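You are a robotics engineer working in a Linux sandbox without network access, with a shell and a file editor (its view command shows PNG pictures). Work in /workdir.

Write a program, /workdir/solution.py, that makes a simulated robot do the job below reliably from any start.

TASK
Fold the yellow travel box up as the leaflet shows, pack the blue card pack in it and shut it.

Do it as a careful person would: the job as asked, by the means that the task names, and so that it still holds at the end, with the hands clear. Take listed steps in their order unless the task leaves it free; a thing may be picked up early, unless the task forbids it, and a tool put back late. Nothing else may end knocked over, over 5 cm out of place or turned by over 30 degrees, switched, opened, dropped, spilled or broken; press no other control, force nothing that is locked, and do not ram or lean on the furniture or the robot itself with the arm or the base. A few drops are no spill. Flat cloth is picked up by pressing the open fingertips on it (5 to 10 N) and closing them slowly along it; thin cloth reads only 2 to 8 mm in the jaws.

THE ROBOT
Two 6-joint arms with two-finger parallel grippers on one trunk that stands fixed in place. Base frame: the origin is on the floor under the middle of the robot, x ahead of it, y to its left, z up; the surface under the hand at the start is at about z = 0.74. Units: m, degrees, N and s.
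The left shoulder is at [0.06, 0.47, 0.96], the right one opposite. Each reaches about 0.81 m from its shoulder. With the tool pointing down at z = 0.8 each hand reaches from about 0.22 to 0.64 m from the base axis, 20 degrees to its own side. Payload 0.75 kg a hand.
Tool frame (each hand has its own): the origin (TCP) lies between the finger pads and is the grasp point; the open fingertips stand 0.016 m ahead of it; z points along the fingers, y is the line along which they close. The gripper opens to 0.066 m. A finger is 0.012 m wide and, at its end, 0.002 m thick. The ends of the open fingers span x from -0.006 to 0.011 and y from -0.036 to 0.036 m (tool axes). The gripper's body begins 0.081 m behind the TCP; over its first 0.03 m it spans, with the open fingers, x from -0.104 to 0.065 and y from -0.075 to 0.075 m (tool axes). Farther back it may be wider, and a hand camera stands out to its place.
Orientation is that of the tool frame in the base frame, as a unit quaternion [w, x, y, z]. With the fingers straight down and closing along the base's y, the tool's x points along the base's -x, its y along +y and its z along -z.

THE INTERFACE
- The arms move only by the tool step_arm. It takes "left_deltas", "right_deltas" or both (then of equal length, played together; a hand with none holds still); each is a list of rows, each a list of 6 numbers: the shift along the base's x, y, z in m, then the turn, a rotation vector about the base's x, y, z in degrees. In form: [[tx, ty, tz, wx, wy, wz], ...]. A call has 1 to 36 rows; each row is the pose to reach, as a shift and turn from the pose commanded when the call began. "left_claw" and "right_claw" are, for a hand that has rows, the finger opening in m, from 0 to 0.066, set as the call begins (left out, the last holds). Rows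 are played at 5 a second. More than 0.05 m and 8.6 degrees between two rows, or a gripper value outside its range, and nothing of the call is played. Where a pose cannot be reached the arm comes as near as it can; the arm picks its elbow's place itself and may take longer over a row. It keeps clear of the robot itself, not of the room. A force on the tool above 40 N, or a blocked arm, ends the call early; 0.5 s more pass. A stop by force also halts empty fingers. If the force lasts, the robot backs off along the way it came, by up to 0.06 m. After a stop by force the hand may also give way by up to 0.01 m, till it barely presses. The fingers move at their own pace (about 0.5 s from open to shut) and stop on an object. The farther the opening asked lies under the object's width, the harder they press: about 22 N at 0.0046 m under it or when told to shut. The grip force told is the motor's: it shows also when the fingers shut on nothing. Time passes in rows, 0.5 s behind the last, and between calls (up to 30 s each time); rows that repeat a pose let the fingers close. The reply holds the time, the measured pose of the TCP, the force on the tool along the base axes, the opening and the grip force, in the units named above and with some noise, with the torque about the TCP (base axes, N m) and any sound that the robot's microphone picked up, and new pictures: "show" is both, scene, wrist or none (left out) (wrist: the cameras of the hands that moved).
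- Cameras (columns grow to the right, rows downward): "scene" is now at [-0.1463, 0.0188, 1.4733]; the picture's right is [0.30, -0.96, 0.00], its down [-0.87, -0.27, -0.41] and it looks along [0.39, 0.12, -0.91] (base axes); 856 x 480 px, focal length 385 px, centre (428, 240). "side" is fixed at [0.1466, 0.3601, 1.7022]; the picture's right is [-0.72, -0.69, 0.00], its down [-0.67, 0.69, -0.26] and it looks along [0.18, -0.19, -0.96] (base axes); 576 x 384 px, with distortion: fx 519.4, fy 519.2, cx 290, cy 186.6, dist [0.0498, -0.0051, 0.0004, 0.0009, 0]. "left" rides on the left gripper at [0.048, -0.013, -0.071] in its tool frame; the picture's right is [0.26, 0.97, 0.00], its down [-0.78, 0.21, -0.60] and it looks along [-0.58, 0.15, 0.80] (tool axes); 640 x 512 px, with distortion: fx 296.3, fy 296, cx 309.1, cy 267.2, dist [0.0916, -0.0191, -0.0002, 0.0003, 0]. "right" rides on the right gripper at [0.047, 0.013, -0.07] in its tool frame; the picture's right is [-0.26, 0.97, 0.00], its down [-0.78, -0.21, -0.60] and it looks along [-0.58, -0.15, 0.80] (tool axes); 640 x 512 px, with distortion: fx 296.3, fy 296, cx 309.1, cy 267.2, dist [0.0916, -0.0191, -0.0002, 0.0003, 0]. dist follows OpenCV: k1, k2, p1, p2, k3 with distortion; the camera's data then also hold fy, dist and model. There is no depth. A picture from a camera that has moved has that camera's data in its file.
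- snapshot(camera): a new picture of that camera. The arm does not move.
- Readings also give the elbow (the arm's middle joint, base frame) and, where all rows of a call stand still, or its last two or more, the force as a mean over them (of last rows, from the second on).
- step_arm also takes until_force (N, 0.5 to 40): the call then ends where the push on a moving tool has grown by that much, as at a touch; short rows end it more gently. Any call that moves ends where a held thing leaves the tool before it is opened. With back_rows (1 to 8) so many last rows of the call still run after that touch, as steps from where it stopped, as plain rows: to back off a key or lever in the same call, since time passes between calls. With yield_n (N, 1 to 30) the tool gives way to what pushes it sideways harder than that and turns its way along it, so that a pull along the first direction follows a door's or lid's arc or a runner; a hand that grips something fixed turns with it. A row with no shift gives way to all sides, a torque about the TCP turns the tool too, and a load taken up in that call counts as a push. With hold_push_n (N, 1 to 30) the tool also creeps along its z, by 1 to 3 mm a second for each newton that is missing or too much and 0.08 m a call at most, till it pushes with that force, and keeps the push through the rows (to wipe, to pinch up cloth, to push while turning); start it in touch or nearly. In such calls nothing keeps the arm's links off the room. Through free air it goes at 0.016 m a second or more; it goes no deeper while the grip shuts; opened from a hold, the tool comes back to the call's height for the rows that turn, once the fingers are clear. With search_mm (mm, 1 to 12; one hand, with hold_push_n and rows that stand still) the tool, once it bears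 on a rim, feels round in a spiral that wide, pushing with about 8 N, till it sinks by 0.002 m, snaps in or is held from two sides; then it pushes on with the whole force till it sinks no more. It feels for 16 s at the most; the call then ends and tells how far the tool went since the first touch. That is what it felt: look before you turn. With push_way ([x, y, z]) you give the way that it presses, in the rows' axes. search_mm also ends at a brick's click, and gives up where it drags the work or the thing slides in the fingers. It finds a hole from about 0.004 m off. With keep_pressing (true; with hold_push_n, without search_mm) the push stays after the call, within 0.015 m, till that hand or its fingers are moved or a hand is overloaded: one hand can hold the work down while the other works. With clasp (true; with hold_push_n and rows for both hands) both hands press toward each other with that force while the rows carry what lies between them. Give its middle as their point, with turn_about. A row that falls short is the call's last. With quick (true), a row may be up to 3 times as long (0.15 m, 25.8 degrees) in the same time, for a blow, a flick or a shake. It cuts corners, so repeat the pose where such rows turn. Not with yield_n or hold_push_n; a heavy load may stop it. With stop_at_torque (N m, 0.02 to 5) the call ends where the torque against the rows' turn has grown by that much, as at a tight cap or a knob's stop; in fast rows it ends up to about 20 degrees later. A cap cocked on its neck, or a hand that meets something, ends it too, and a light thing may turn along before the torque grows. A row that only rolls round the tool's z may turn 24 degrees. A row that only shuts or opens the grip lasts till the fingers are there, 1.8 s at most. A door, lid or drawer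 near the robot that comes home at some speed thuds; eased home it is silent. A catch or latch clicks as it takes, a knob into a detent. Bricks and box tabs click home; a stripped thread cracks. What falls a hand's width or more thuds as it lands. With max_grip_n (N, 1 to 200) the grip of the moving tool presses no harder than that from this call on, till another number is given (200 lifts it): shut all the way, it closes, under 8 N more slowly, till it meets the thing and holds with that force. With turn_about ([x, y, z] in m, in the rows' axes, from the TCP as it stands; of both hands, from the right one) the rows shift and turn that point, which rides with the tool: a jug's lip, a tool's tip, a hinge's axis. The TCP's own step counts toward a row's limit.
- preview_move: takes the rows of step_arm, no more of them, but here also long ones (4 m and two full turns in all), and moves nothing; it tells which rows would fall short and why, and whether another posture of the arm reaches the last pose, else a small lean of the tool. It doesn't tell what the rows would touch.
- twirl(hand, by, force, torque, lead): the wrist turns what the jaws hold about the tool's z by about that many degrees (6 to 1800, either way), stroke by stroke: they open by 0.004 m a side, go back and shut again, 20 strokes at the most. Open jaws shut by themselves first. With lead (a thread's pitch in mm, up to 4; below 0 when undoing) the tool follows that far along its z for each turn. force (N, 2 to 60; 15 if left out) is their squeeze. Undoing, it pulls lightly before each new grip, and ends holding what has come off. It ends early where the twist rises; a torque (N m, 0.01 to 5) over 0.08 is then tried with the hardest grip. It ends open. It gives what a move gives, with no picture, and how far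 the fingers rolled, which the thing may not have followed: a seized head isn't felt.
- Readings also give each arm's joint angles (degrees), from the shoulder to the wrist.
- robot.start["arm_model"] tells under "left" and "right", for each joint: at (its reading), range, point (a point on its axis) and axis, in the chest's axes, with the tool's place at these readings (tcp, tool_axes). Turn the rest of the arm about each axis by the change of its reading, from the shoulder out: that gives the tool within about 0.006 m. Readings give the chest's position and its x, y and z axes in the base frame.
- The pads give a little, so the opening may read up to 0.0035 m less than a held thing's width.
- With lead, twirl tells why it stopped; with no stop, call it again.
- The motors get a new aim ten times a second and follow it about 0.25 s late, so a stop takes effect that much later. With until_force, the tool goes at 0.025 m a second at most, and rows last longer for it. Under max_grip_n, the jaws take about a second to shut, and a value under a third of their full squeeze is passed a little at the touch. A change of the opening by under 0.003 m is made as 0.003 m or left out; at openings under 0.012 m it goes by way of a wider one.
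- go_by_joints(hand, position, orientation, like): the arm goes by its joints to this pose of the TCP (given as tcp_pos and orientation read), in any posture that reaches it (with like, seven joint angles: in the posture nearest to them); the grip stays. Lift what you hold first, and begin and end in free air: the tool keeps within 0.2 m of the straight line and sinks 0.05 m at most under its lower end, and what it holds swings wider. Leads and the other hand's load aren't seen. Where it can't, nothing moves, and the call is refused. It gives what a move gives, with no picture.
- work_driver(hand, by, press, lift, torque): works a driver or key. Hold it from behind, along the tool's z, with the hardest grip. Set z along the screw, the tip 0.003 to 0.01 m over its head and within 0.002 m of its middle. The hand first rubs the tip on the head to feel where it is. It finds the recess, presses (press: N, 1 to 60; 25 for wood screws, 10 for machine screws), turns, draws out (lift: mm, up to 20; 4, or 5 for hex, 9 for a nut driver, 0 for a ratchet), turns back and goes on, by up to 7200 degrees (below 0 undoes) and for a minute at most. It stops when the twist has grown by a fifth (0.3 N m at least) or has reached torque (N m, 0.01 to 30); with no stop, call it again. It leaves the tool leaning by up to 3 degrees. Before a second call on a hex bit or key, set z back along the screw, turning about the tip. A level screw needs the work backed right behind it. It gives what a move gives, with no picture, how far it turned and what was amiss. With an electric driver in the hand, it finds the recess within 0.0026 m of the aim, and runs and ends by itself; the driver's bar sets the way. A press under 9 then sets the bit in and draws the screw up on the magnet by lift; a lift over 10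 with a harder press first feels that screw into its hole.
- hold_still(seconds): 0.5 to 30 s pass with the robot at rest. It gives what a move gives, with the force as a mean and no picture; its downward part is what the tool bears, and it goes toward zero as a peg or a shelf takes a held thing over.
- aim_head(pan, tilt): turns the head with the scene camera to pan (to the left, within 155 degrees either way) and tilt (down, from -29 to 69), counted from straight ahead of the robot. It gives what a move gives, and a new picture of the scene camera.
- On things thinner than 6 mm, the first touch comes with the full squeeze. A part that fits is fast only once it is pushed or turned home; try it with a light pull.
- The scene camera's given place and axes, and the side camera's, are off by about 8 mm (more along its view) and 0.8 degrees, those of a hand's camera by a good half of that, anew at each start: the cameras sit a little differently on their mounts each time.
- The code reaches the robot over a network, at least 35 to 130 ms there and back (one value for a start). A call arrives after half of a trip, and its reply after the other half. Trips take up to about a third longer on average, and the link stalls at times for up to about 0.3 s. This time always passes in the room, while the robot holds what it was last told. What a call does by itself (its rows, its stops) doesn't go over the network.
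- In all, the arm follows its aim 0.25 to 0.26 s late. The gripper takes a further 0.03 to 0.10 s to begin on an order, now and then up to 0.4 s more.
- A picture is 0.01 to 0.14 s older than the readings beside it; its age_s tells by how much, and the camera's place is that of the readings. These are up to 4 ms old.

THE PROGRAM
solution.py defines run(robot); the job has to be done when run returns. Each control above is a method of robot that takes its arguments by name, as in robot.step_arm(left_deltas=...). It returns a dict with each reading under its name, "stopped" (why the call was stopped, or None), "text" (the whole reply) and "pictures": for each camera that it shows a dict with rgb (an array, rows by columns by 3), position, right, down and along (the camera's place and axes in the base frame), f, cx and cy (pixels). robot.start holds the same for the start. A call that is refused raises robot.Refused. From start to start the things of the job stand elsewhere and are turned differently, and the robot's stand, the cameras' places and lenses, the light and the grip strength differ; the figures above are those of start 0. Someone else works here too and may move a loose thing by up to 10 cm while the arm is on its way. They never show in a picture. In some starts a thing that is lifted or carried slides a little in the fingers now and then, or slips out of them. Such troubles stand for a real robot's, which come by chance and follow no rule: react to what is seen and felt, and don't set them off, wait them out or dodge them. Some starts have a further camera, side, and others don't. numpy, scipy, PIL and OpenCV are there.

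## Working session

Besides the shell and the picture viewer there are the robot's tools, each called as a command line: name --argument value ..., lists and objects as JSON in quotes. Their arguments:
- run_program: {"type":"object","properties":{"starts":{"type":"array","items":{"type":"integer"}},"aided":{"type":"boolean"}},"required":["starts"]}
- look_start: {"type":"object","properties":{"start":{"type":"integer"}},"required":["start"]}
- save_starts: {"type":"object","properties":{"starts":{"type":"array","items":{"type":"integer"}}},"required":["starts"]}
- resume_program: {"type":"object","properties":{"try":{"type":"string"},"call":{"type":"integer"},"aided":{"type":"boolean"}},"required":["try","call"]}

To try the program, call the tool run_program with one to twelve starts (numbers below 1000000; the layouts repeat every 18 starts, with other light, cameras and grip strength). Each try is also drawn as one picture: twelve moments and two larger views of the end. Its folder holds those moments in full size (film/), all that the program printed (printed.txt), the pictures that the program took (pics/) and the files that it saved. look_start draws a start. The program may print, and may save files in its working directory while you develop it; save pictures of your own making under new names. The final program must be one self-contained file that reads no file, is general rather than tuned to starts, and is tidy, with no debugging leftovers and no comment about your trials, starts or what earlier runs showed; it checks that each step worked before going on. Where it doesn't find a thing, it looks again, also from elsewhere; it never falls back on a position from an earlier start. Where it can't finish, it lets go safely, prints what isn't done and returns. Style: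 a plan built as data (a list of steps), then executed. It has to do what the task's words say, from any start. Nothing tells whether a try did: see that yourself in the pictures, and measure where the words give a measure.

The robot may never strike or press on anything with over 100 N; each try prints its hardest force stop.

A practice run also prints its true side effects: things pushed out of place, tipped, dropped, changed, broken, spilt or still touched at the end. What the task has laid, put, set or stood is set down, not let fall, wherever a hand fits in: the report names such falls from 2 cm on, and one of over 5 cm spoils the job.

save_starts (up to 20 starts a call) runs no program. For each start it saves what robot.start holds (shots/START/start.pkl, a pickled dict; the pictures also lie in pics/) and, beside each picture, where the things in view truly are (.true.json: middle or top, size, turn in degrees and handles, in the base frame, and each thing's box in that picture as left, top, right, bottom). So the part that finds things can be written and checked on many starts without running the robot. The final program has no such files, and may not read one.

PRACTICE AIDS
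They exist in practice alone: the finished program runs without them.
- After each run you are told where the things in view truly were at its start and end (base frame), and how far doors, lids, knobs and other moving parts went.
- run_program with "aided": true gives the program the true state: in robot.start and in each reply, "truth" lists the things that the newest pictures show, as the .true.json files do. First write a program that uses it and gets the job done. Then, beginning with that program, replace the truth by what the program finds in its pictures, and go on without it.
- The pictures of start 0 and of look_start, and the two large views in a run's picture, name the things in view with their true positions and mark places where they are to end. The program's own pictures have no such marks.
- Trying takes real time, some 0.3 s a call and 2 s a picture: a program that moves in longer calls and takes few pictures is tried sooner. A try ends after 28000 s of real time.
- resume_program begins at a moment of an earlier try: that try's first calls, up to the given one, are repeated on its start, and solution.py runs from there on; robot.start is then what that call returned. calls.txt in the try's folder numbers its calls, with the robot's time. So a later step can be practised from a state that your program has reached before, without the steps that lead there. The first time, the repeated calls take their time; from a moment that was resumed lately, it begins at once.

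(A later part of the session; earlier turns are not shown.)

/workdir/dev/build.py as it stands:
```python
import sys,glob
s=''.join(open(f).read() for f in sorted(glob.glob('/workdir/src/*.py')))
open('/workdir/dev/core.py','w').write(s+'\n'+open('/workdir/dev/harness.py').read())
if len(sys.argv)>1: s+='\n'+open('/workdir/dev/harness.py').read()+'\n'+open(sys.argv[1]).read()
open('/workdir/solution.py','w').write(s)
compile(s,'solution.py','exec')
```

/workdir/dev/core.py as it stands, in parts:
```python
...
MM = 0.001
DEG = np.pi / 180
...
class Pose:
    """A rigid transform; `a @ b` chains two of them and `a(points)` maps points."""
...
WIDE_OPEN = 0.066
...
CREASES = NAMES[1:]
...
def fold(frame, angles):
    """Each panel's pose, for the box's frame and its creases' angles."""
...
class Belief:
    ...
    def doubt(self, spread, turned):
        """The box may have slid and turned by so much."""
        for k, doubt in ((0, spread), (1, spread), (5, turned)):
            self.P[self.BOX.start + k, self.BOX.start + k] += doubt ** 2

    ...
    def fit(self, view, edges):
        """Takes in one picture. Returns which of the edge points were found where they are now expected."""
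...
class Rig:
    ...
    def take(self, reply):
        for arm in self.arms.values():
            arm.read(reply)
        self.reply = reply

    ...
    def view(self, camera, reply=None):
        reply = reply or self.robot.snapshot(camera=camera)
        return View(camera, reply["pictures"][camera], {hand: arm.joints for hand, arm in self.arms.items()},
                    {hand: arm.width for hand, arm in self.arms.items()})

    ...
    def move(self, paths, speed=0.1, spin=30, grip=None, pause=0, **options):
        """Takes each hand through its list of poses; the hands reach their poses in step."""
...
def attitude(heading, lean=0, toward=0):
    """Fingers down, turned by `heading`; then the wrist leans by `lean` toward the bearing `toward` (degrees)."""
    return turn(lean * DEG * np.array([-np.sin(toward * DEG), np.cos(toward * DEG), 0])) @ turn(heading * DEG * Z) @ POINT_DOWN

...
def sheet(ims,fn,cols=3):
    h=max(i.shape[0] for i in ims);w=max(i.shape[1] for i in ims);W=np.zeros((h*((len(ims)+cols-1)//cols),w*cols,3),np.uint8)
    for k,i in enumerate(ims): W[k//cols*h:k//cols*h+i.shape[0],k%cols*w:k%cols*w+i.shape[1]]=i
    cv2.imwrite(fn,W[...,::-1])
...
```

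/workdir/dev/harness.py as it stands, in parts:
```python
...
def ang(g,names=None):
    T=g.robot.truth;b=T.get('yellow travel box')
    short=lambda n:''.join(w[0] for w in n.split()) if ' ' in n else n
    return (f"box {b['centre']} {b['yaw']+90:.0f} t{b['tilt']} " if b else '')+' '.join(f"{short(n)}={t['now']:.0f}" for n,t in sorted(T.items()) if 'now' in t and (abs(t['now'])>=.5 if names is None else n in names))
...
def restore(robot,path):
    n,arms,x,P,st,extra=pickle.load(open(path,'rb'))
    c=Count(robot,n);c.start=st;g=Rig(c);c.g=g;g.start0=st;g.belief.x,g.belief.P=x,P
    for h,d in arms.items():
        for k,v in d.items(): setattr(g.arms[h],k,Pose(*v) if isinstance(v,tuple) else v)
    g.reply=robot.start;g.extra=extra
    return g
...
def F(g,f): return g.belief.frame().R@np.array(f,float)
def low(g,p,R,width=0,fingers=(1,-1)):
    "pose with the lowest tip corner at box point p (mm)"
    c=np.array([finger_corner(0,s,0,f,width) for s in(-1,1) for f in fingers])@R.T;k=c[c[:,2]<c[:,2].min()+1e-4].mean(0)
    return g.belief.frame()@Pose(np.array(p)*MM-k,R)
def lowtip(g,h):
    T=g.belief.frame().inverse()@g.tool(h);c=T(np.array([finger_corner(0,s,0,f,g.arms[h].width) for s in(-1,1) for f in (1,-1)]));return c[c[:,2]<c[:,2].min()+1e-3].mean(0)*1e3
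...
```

resume_program --try "014_start10" --call 24 --aided true

```text
start 10: the program ran to its end; ended at 115 s after 38 calls; force stops 0; side effects: travel box is still touched; picture: runs/015_start10/film.png
truly, at the start (base frame, m): yellow travel box middle [0.398, 0.168, 0.741], turned -76.0 degrees; blue card pack middle [0.419, -0.208, 0.752], turned -86.0 degrees; yellow travel box inside top [0.402, 0.169, 0.742], turned -76.0 degrees; yellow travel box left outer wall middle [0.37, 0.279, 0.741], turned to -0.0 degrees (shut 90.0, open 0.0); yellow travel box left front ear middle [0.295, 0.258, 0.741], turned to -0.0 degrees (shut 90.0, open 0.0); yellow travel box left wall top middle [0.364, 0.304, 0.741], turned to 0.0 degrees (shut 90.0, open 0.0); yellow travel box left inner wall middle [0.357, 0.329, 0.741], turned to 0.0 degrees (shut 90.0, open 0.0); yellow travel box front wall middle [0.322, 0.149, 0.741], turned to 0.0 degrees (shut 90.0, open 0.0); yellow travel box left back ear middle [0.446, 0.297, 0.741], turned to 0.0 degrees (shut 90.0, open 0.0); yellow travel box back wall middle [0.475, 0.188, 0.741], turned to -0.0 degrees (shut 90.0, open 0.0); yellow travel box right front ear middle [0.351, 0.04, 0.741], turned to -0.0 degrees (shut 90.0, open 0.0); yellow travel box left lid wing middle [0.529, 0.305, 0.741], turned to 0.0 degrees (shut 90.0, open 0.0); yellow travel box right inner wall middle [0.439, 0.008, 0.741], turned to 0.0 degrees (shut 90.0, open 0.0); yellow travel box right wall top middle [0.433, 0.033, 0.741], turned to 0.0 degrees (shut 90.0, open 0.0); yellow travel box right outer wall middle [0.427, 0.058, 0.741], turned to 0.0 degrees (shut 90.0, open 0.0); yellow travel box lid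 middle [0.551, 0.208, 0.741], turned to -0.0 degrees (shut 90.0, open 0.0)
truly, at the end (base frame, m): yellow travel box middle [0.347, 0.043, 0.741], turned -59.0 degrees; blue card pack middle [0.412, -0.198, 0.752], turned -84.0 degrees; yellow travel box inside top [0.351, 0.045, 0.742], turned -59.0 degrees; yellow travel box right front ear middle [0.339, -0.094, 0.741], turned to 0.8 degrees (shut 90.0, open 0.0); yellow travel box left outer wall middle [0.288, 0.141, 0.741], turned to 0.0 degrees (shut 90.0, open 0.0); yellow travel box right outer wall middle [0.406, -0.055, 0.741], turned to 0.0 degrees (shut 90.0, open 0.0); yellow travel box front wall middle [0.28, 0.002, 0.741], turned to 0.1 degrees (shut 90.0, open 0.0); yellow travel box right wall top middle [0.42, -0.077, 0.741], turned to -0.0 degrees (shut 90.0, open 0.0); yellow travel box back wall middle [0.416, 0.084, 0.741], turned to 0.0 degrees (shut 90.0, open 0.0); yellow travel box left wall top middle [0.275, 0.163, 0.741], turned to 0.0 degrees (shut 90.0, open 0.0); yellow travel box left front ear middle [0.222, 0.099, 0.741], turned to 0.0 degrees (shut 90.0, open 0.0); yellow travel box right inner wall middle [0.433, -0.099, 0.741], turned to -0.0 degrees (shut 90.0, open 0.0); yellow travel box left back ear middle [0.356, 0.18, 0.741], turned to 0.0 degrees (shut 90.0, open 0.0); yellow travel box left inner wall middle [0.262, 0.185, 0.741], turned to 0.0 degrees (shut 90.0, open 0.0); yellow travel box right back ear middle [0.472, -0.013, 0.741], turned to 0.0 degrees (shut 90.0, open 0.0); yellow travel box lid middle [0.483, 0.125, 0.741], turned to -0.0 degrees (shut 90.0, open 0.0)
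truly, parts that move: yellow travel box left outer wall turns from 90 (shut) to 0 (open) degrees: -0 at the start, -0 to 0.1 on the way, 0 at the end; yellow travel box left front ear turns from 90 (shut) to 0 (open) degrees: -0 at the start, -0 to -0 on the way, 0 at the end; yellow travel box left wall top turns from 90 (shut) to 0 (open) degrees: 0 at the start, 0 to 0 on the way, 0 at the end; yellow travel box left inner wall turns from 90 (shut) to 0 (open) degrees: 0 at the start, 0 to 0 on the way, 0 at the end; yellow travel box front wall turns from 90 (shut) to 0 (open) degrees: 0 at the start, 0 to 0.2 on the way, 0.1 at the end; yellow travel box left back ear turns from 90 (shut) to 0 (open) degrees: 0 at the start, 0 to 0 on the way, 0 at the end; yellow travel box back wall turns from 90 (shut) to 0 (open) degrees: -0 at the start, -0 to -0 on the way, 0 at the end; yellow travel box right front ear turns from 90 (shut) to 0 (open) degrees: -0 at the start, -0 to 4.6 on the way, 0.8 at the end
ed box [0.347, 0.043, 0.741] 31 t0 
front 50 5 edge [-94.38 -47.07   9.98] [-5.6 -4.7  8.7]
t: 76.2
left_tcp_pos: [0.3141, 0.0696, 0.7666]
left_orientation: [0.211, 0.471, 0.849, -0.118]
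left_contact_force: [-0.7, -0.5, 20.4]
left_moment: [-0.03, 0.2, -0.13]
left_grip_width: 0.0658
left_gripper_force: 0.1
left_joint angles: [57.4, 31.0, 0.0, 113.3, 3.1, 7.8, -3.6]
left_elbow: [0.171, 0.2969, 1.1869]
right_tcp_pos: [0.3118, -0.0389, 0.7947]
right_orientation: [-0.401, 0.77, -0.443, 0.223]
right_contact_force: [-5.6, -4.7, 8.7]
right_moment: [0.46, 0.87, 0.43]
right_grip_width: 0.066
right_gripper_force: 0.0
right_joint angles: [72.1, 34.6, 0.0, 116.4, -115.7, 36.4, 58.4]
right_elbow: 
   6 wall 0.2 r 39.0 slip 14.71 [ 0.   1.8 -0.1]
   12 wall 0.2 r 39.4 slip 12.88 [-0.7  2.4 -2.7]
   20 wall 0.2 r 41.5 slip 17.58 [-0.3  0.4 -2.6]
   35 wall 0.2 r 42.0 slip 29.01 [-0.6 -0.7 -2.3]
  released box [0.347, 0.043, 0.741] 31 t0 
right front ear 52 2 edge [ -73.61 -138.97    0.97] [-2.8 -5.4  5.4]
   6 wall 2.4 r 50.2 slip 2.37 [ 2.8  0.6 -2.5]
   12 wall 1.1 r 47.4 slip 8.28 [ 2.   0.9 -2.9]
   20 wall 1.1 r 45.1 slip 15.86 [ 3.6  2.2 -1.5]
   35 wall 1.1 r 44.6 slip 28.71 [ 2.5  0.7 -1.9]
  released box [0.347, 0.043, 0.741] 31 t0 rfe=1
right front ear 60 2 edge [ -65.39 -143.58   15.77] [-1.2 -7.1 19.5]
t: 98.7
left_tcp_pos: [0.3143, 0.0696, 0.7666]
left_orientation: [0.211, 0.471, 0.849, -0.118]
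left_contact_force: [0.5, 0.2, 20.2]
left_moment: [-0.02, 0.12, -0.14]
left_grip_width: 0.0659
left_gripper_force: 0.1
left_joint angles: [57.4, 31.0, 0.0, 113.3, 3.0, 7.8, -3.5]
left_elbow: [0.171, 0.2969, 1.1869]
right_tcp_pos: [0.367, -0.1106, 0.7982]
right_orientation: [-0.149, -0.236, 0.822, 0.496]
right_contact_force: [-1.2, -7.1, 19.5]
right_moment: [-1.72, -0.71, -0.29]
right_grip_width: 0.0648
right_gripper_force: 0.1
right_joint angles: [27.6, 47.3, 0.0, 92.5, 67.8, 72.5, -46.8]
right_elbow
   6 wall 1.1 r 55.3 slip 13.92 [5.6 1.8 5.1]
   12 wall 1.1 r 52.5 slip 14.23 [3.6 0.1 3.2]
   20 wall 1.1 r 45.3 slip 16.48 [ 3.1  1.  -1.1]
   35 wall 1.1 r 44.9 slip 28.09 [ 3.3  1.7 -2.4]
  released box [0.347, 0.043, 0.741] 31 t0 rfe=1
right front ear 7 3 edge [ -74.79 -138.02   -0.5 ] [-1.7 -7.4  1.9]
   6 wall 4.6 r 49.8 slip 0.60 [ 2.1 -1.4 -2. ]
   12 wall 0.8 r 44.8 slip 9.82 [ 0.2 -0.4 -2.7]
   20 wall 0.8 r 42.0 slip 17.97 [ 0.7 -0.1 -1.2]
   35 wall 0.8 r 43.0 slip 31.56 [ 1.2 -0.3 -2.4]
  released box [0.347, 0.043, 0.741] 31 t0 rfe=1
CHECKPOINT ear call 62
```

View /workdir/runs/015_start10/sheet.png

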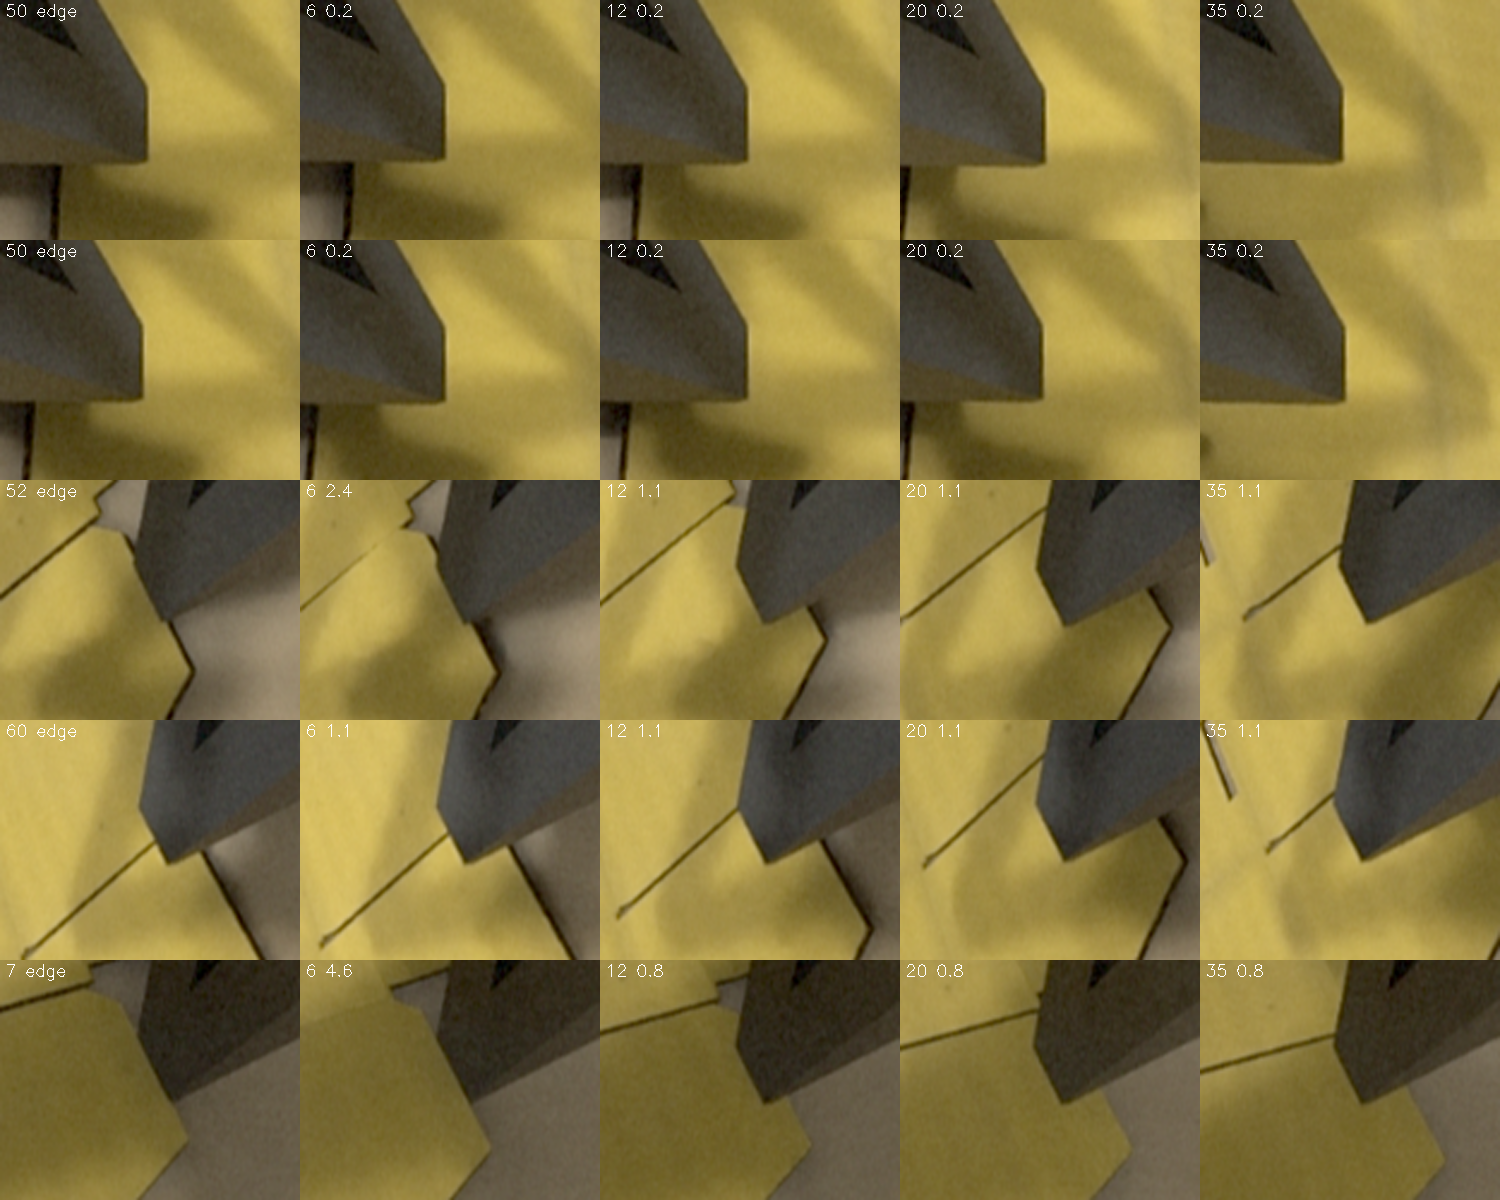

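```bash
cd /workdir && head -c 1500 runs/015_start10/printed.txt | grep -v '^left_\|^right_'
```

```text
[-3.24 42.14  3.34] [-0.3 -1.4 21. ]
CHECKPOINT held call 27
front 50 3 edge [-96.84 -46.5    9.37] [-4.8 -7.2 12.8]
t: 67.3
   6 wall 0.2 r 42.7 slip 12.60 [-1.7  1.4  0.4]
   12 wall 0.2 r 41.5 slip 13.54 [ 0.6  2.3 -3.2]
   20 wall 0.2 r 42.4 slip 19.07 [-0.7  1.3 -2.7]
   35 wall 0.2 r 43.2 slip 28.94 [ 0.4 -0.7 -2.9]
  released box [0.347, 0.043, 0.741] 31 t0 
front 50 5 edge [-94.38 -47.07   9.98] [-5.6 -4.7  8.7]
t: 76.2
```

```bash
cd /workdir && ls runs/007_start13/pics runs/007_start13/film && python3 -c "
import cv2,numpy as np,glob
fs=sorted(glob.glob('runs/007_start13/pics/*left.png'))
a=cv2.imread(fs[-1])[::-1,::-1];a=(255*(a/255.)**.6).astype(np.uint8)
cv2.imwrite('pics/t.png',cv2.resize(a[180:500,120:360],None,fx=3,fy=3,interpolation=cv2.INTER_CUBIC))"
```

```text
runs/007_start13/film:
00_0s.png
01_4s.png
02_12s.png
03_20s.png
04_25s.png
05_32s.png
06_38s.png
07_38s.png
08_40s.png
09_42s.png
10_44s.png
11_44s.png

runs/007_start13/pics:
000_left.json
000_left.png
000_right.json
000_right.png
000_scene.json
000_scene.png
000_side.json
000_side.png
003_scene.json
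003_scene.png
004_left.json
004_left.png
005_left.json
005_left.png
006_left.json
006_left.png
009_right.json
009_right.png
010_right.json
010_right.png
012_right.json
012_right.png
020_left.json
020_left.png
022_left.json
022_left.png
024_left.json
024_left.png
026_left.json
026_left.png
029_scene.json
029_scene.png
031_scene.json
031_scene.png
033_scene.json
033_scene.png
035_scene.json
035_scene.png
```

View /workdir/pics/t.png

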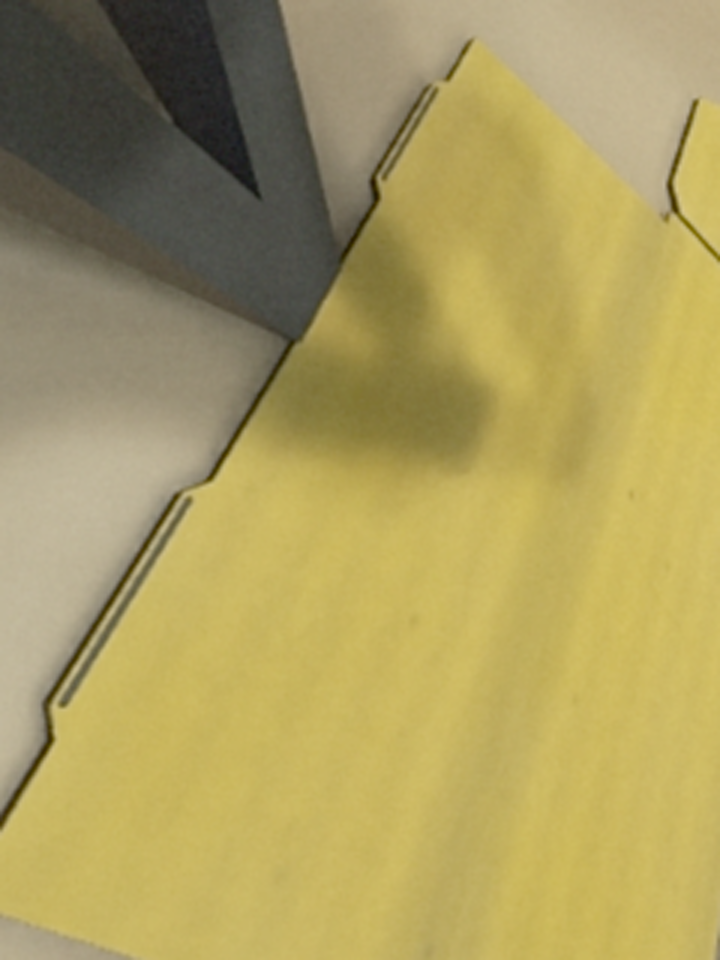

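```bash
cd /workdir && cat > dev/e8.py <<'E'
def run(robot):
    g=restore(robot,'/workdir/runs/015_start10/ck_held.pkl');W=WIDE_OPEN;b=g.belief
    for name,at,out,hd,r0,lean,push in(('right front ear',(-75,-138),-90,0,49.5,2,2),('right front ear',(-75,-138),-90,0,49.5,2,4),('right front ear',(-75,-138),-90,0,49.5,12,4),('right outer',(0,-187),-90,0,96.4,3,2),('right outer',(0,-187),-90,0,96.4,3,4),('front',(-102,-55),180,90,46,2,4),('front',(-102,-55),180,90,46,12,4)):
        R=attitude(hd,lean,out);L=lambda p:low(g,p,R,W);o=np.array([np.cos(out*DEG),np.sin(out*DEG),0]);e=np.array([*at,-1.]);hinge=e-o*r0
        fin=1 if R[2,1]<0 else -1
        g.move({'right':[L(e+o*10+Z*30),L(e+o*10+Z*15)]},show='wrist');v=g.view('right',g.reply);b.doubt(2*MM,1*DEG);b.fit(v,b.box_edges)
        arc=lambda a,r,p=0:(L(hinge+r*(o*np.cos(a*DEG)+Z*np.sin(a*DEG))),F(g,-p*(o*np.cos(a*DEG)+Z*np.sin(a*DEG))))
        g.move({'right':[L(e+o*5+Z*6),(L(e+o*5),F(g,(0,0,-2))),(L(e),F(g,-o*(push+1.5)-2*Z))]},speed=.02,show='wrist');z0=lowtip(g,'right')[2];print(name,lean,push,'edge',lowtip(g,'right'),g.arms['right'].force,ang(g)[32:])
        def gap():
            T=g.robot.truth;A={n:T[n]['now']*DEG for n in CREASES if n in T};P=fold(Pose(),A)[name if name!='right outer' else 'right inner'](np.array([*at,0])*MM)[2]*1e3
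            return '%.1f/%.2f'%(P,lowtip(g,'right')[2]-z0-P)
        g.move({'right':[arc(5/r0/DEG,r0,push)]},speed=.01,show='wrist');out_=[gap()]
        for k in range(4):
            g.take(g.robot.hold_still(seconds=.5 if k<2 else 2));g.view('right');out_.append(gap())
        print('   edge height/slip',*out_,g.arms['right'].force)
        g.move({'right':[arc(6/r0/DEG,r0+10),L(e+o*10+Z*30)]})
E
python3 dev/build.py dev/e8.py
```

```text
(no output)
```

resume_program --try "015_start10" --call 27 --aided true

```text
start 10: the program crashed; ended at 130 s after 61 calls; force stops 1, the hardest at 40 N; side effects: travel box is still touched; picture: runs/016_start10/film.png
truly, at the start (base frame, m): yellow travel box middle [0.398, 0.168, 0.741], turned -76.0 degrees; blue card pack middle [0.419, -0.208, 0.752], turned -86.0 degrees; yellow travel box inside top [0.402, 0.169, 0.742], turned -76.0 degrees; yellow travel box left outer wall middle [0.37, 0.279, 0.741], turned to -0.0 degrees (shut 90.0, open 0.0); yellow travel box left front ear middle [0.295, 0.258, 0.741], turned to -0.0 degrees (shut 90.0, open 0.0); yellow travel box left wall top middle [0.364, 0.304, 0.741], turned to 0.0 degrees (shut 90.0, open 0.0); yellow travel box left inner wall middle [0.357, 0.329, 0.741], turned to 0.0 degrees (shut 90.0, open 0.0); yellow travel box front wall middle [0.322, 0.149, 0.741], turned to 0.0 degrees (shut 90.0, open 0.0); yellow travel box left back ear middle [0.446, 0.297, 0.741], turned to 0.0 degrees (shut 90.0, open 0.0); yellow travel box back wall middle [0.475, 0.188, 0.741], turned to -0.0 degrees (shut 90.0, open 0.0); yellow travel box right front ear middle [0.351, 0.04, 0.741], turned to -0.0 degrees (shut 90.0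, open 0.0); yellow travel box left lid wing middle [0.529, 0.305, 0.741], turned to 0.0 degrees (shut 90.0, open 0.0); yellow travel box right inner wall middle [0.439, 0.008, 0.741], turned to 0.0 degrees (shut 90.0, open 0.0); yellow travel box right wall top middle [0.433, 0.033, 0.741], turned to 0.0 degrees (shut 90.0, open 0.0); yellow travel box right outer wall middle [0.427, 0.058, 0.741], turned to 0.0 degrees (shut 90.0, open 0.0); yellow travel box lid middle [0.551, 0.208, 0.741], turned to -0.0 degrees (shut 90.0, open 0.0)
truly, at the end (base frame, m): yellow travel box middle [0.346, 0.044, 0.741], turned -59.0 degrees; blue card pack middle [0.419, -0.208, 0.752], turned -86.0 degrees; yellow travel box inside top [0.349, 0.046, 0.742], turned -59.0 degrees; yellow travel box right front ear middle [0.338, -0.093, 0.741], turned to 0.5 degrees (shut 90.0, open 0.0); yellow travel box right outer wall middle [0.405, -0.054, 0.741], turned to 0.4 degrees (shut 90.0, open 0.0); yellow travel box right wall top middle [0.419, -0.076, 0.741], turned to 1.0 degrees (shut 90.0, open 0.0); yellow travel box left outer wall middle [0.287, 0.142, 0.741], turned to 0.3 degrees (shut 90.0, open 0.0); yellow travel box right inner wall middle [0.432, -0.098, 0.742], turned to 0.9 degrees (shut 90.0, open 0.0); yellow travel box front wall middle [0.278, 0.003, 0.741], turned to 0.3 degrees (shut 90.0, open 0.0); yellow travel box back wall middle [0.414, 0.085, 0.741], turned to -0.0 degrees (shut 90.0, open 0.0); yellow travel box left wall top middle [0.273, 0.164, 0.741], turned to 0.0 degrees (shut 90.0, open 0.0); yellow travel box left front ear middle [0.221, 0.1, 0.741], turned to 0.1 degrees (shut 90.0, open 0.0); yellow travel box left back ear middle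 [0.354, 0.181, 0.741], turned to 0.0 degrees (shut 90.0, open 0.0); yellow travel box left inner wall middle [0.26, 0.186, 0.741], turned to 0.0 degrees (shut 90.0, open 0.0); yellow travel box right back ear middle [0.471, -0.012, 0.741], turned to 0.0 degrees (shut 90.0, open 0.0); yellow travel box lid middle [0.481, 0.126, 0.741], turned to 0.0 degrees (shut 90.0, open 0.0)
truly, parts that move: yellow travel box left outer wall turns from 90 (shut) to 0 (open) degrees: -0 at the start, -0 to 0.3 on the way, 0.3 at the end; yellow travel box left front ear turns from 90 (shut) to 0 (open) degrees: -0 at the start, -0 to 0.1 on the way, 0.1 at the end; yellow travel box left wall top turns from 90 (shut) to 0 (open) degrees: 0 at the start, 0 to 0 on the way, 0 at the end; yellow travel box left inner wall turns from 90 (shut) to 0 (open) degrees: 0 at the start, 0 to 0 on the way, 0 at the end; yellow travel box front wall turns from 90 (shut) to 0 (open) degrees: 0 at the start, 0 to 0.3 on the way, 0.3 at the end; yellow travel box left back ear turns from 90 (shut) to 0 (open) degrees: 0 at the start, 0 to 0 on the way, 0 at the end; yellow travel box back wall turns from 90 (shut) to 0 (open) degrees: -0 at the start, -0 to -0 on the way, -0 at the end; yellow travel box right front ear turns from 90 (shut) to 0 (open) degrees: -0 at the start, -0 to 6.6 on the way, 0.5 at the end
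right front ear 2 2 edge [ -74.06 -138.68   -0.55] [-1.9 -8.5  4.7] 
   edge height/slip 3.4/0.21 3.6/0.28 3.9/0.22 4.3/0.41 4.7/0.48 [ 1.4 -1.6 -1.4]
right front ear 2 4 edge [ -74.8  -138.41   -0.53] [-0.3 -9.9  3.8] rfe=1
   edge height/slip 4.1/-0.56 4.4/-0.52 4.6/-0.50 5.3/-0.61 5.8/-0.63 [ 0.6 -4.5 -1.4]
right front ear 12 4 edge [ -75.55 -138.16   -0.2 ] [-0.4 -9.6  2.8] 
   edge height/slip 3.0/-0.46 3.9/-0.10 4.2/-0.16 4.6/-0.31 5.5/-0.04 [ 0.8 -2.9 -1.9]
right outer 3 2 edge [   0.03 -187.16   -0.28] [-2.7 -6.4  2.6] rfe=0
   edge height/slip 2.2/1.88 1.8/3.34 1.8/3.64 1.8/4.32 1.8/4.90 [ 0.   0.3 -0.5]
right outer 3 4 edge [  -1.07 -186.45   -0.44] [ -1.6 -10.    2.4] rfe=0 ro=1
   edge height/slip 3.7/-1.91 4.0/-1.87 4.5/-1.99 5.3/-1.88 5.9/-1.91 [ 0.8 -3.6 -0.7]
  KEY 88 stops so far 1, the hardest at 40 N
  KEY 88 stopped in row 16 (left hand) the force on the tool passed its limit at 40 N (the readings are from after the stop) (hand on the other arm); the commanded pose is now the measured one
Traceback (most recent call last):
  File "solution.py", line 780, in run
    g.move({'right':[L(e+o*10+Z*30),L(e+o*10+Z*15)]},show='wrist');v=g.view('right',g.reply);b.doubt(2*MM,1*DEG);b.fit(v,b.box_edges)
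    ~~~~~~^^^^^^^^^^^^^^^^^^^^^^^^^^^^^^^^^^^^^^^^^^^^^^^^^^^^^^^^
  File "solution.py", line 653, in move
    self.play(commands, {hand + "_claw": float(width) for hand, width in (grip or {}).items()} | options)
    ~~~~~~~~~^^^^^^^^^^^^^^^^^^^^^^^^^^^^^^^^^^^^^^^^^^^^^^^^^^^^^^^^^^^^^^^^^^^^^^^^^^^^^^^^^^^^^^^^^^^^
  File "solution.py", line 666, in play
    raise Failed("a move was stopped: " + str(self.reply["stopped"]))
<run_path>.Failed: a move was stopped: stopped in row 16 (left hand): the force on the tool passed its limit at 40 N (the readings are from after the stop) (hand on the other arm); the commanded pose is now the measured one
```

```bash
cd /workdir
python3 - <<'E'
import sys;sys.path.insert(0,'/workdir/dev')
from core import *
# plate: triangulate its front edge from head + side pictures
st=pickle.load(open('/workdir/shots/0/start.pkl','rb'));print({k:np.round(v['position'],3) for k,v in st['pictures'].items()})
ims=[]
for f in sorted(glob.glob('/workdir/runs/014_start10/pics/*left.png'))[:4]+sorted(glob.glob('/workdir/runs/015_start10/pics/*right.png'))[-34:-32]:
    ims.append((255*(cv2.imread(f)[::-1,::-1,::-1]/255.)**.55).astype(np.uint8));print(f)
sheet(ims,'/workdir/pics/t.png',3)
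E
```

```text
{'scene': array([-0.15,  0.02,  1.47]), 'right': array([0.24, 0.02, 1.01]), 'left': array([0.28, 0.46, 1.07]), 'side': array([0.15, 0.36, 1.7 ])}
/workdir/runs/014_start10/pics/000_left.png
/workdir/runs/014_start10/pics/004_left.png
/workdir/runs/014_start10/pics/005_left.png
/workdir/runs/014_start10/pics/007_left.png
/workdir/runs/015_start10/pics/040_right.png
/workdir/runs/015_start10/pics/041_right.png
```

View /workdir/runs/015_start10/film/04_66s.png

```text
The path /workdir/runs/015_start10/film/04_66s.png does not exist. Please provide a valid path.
```

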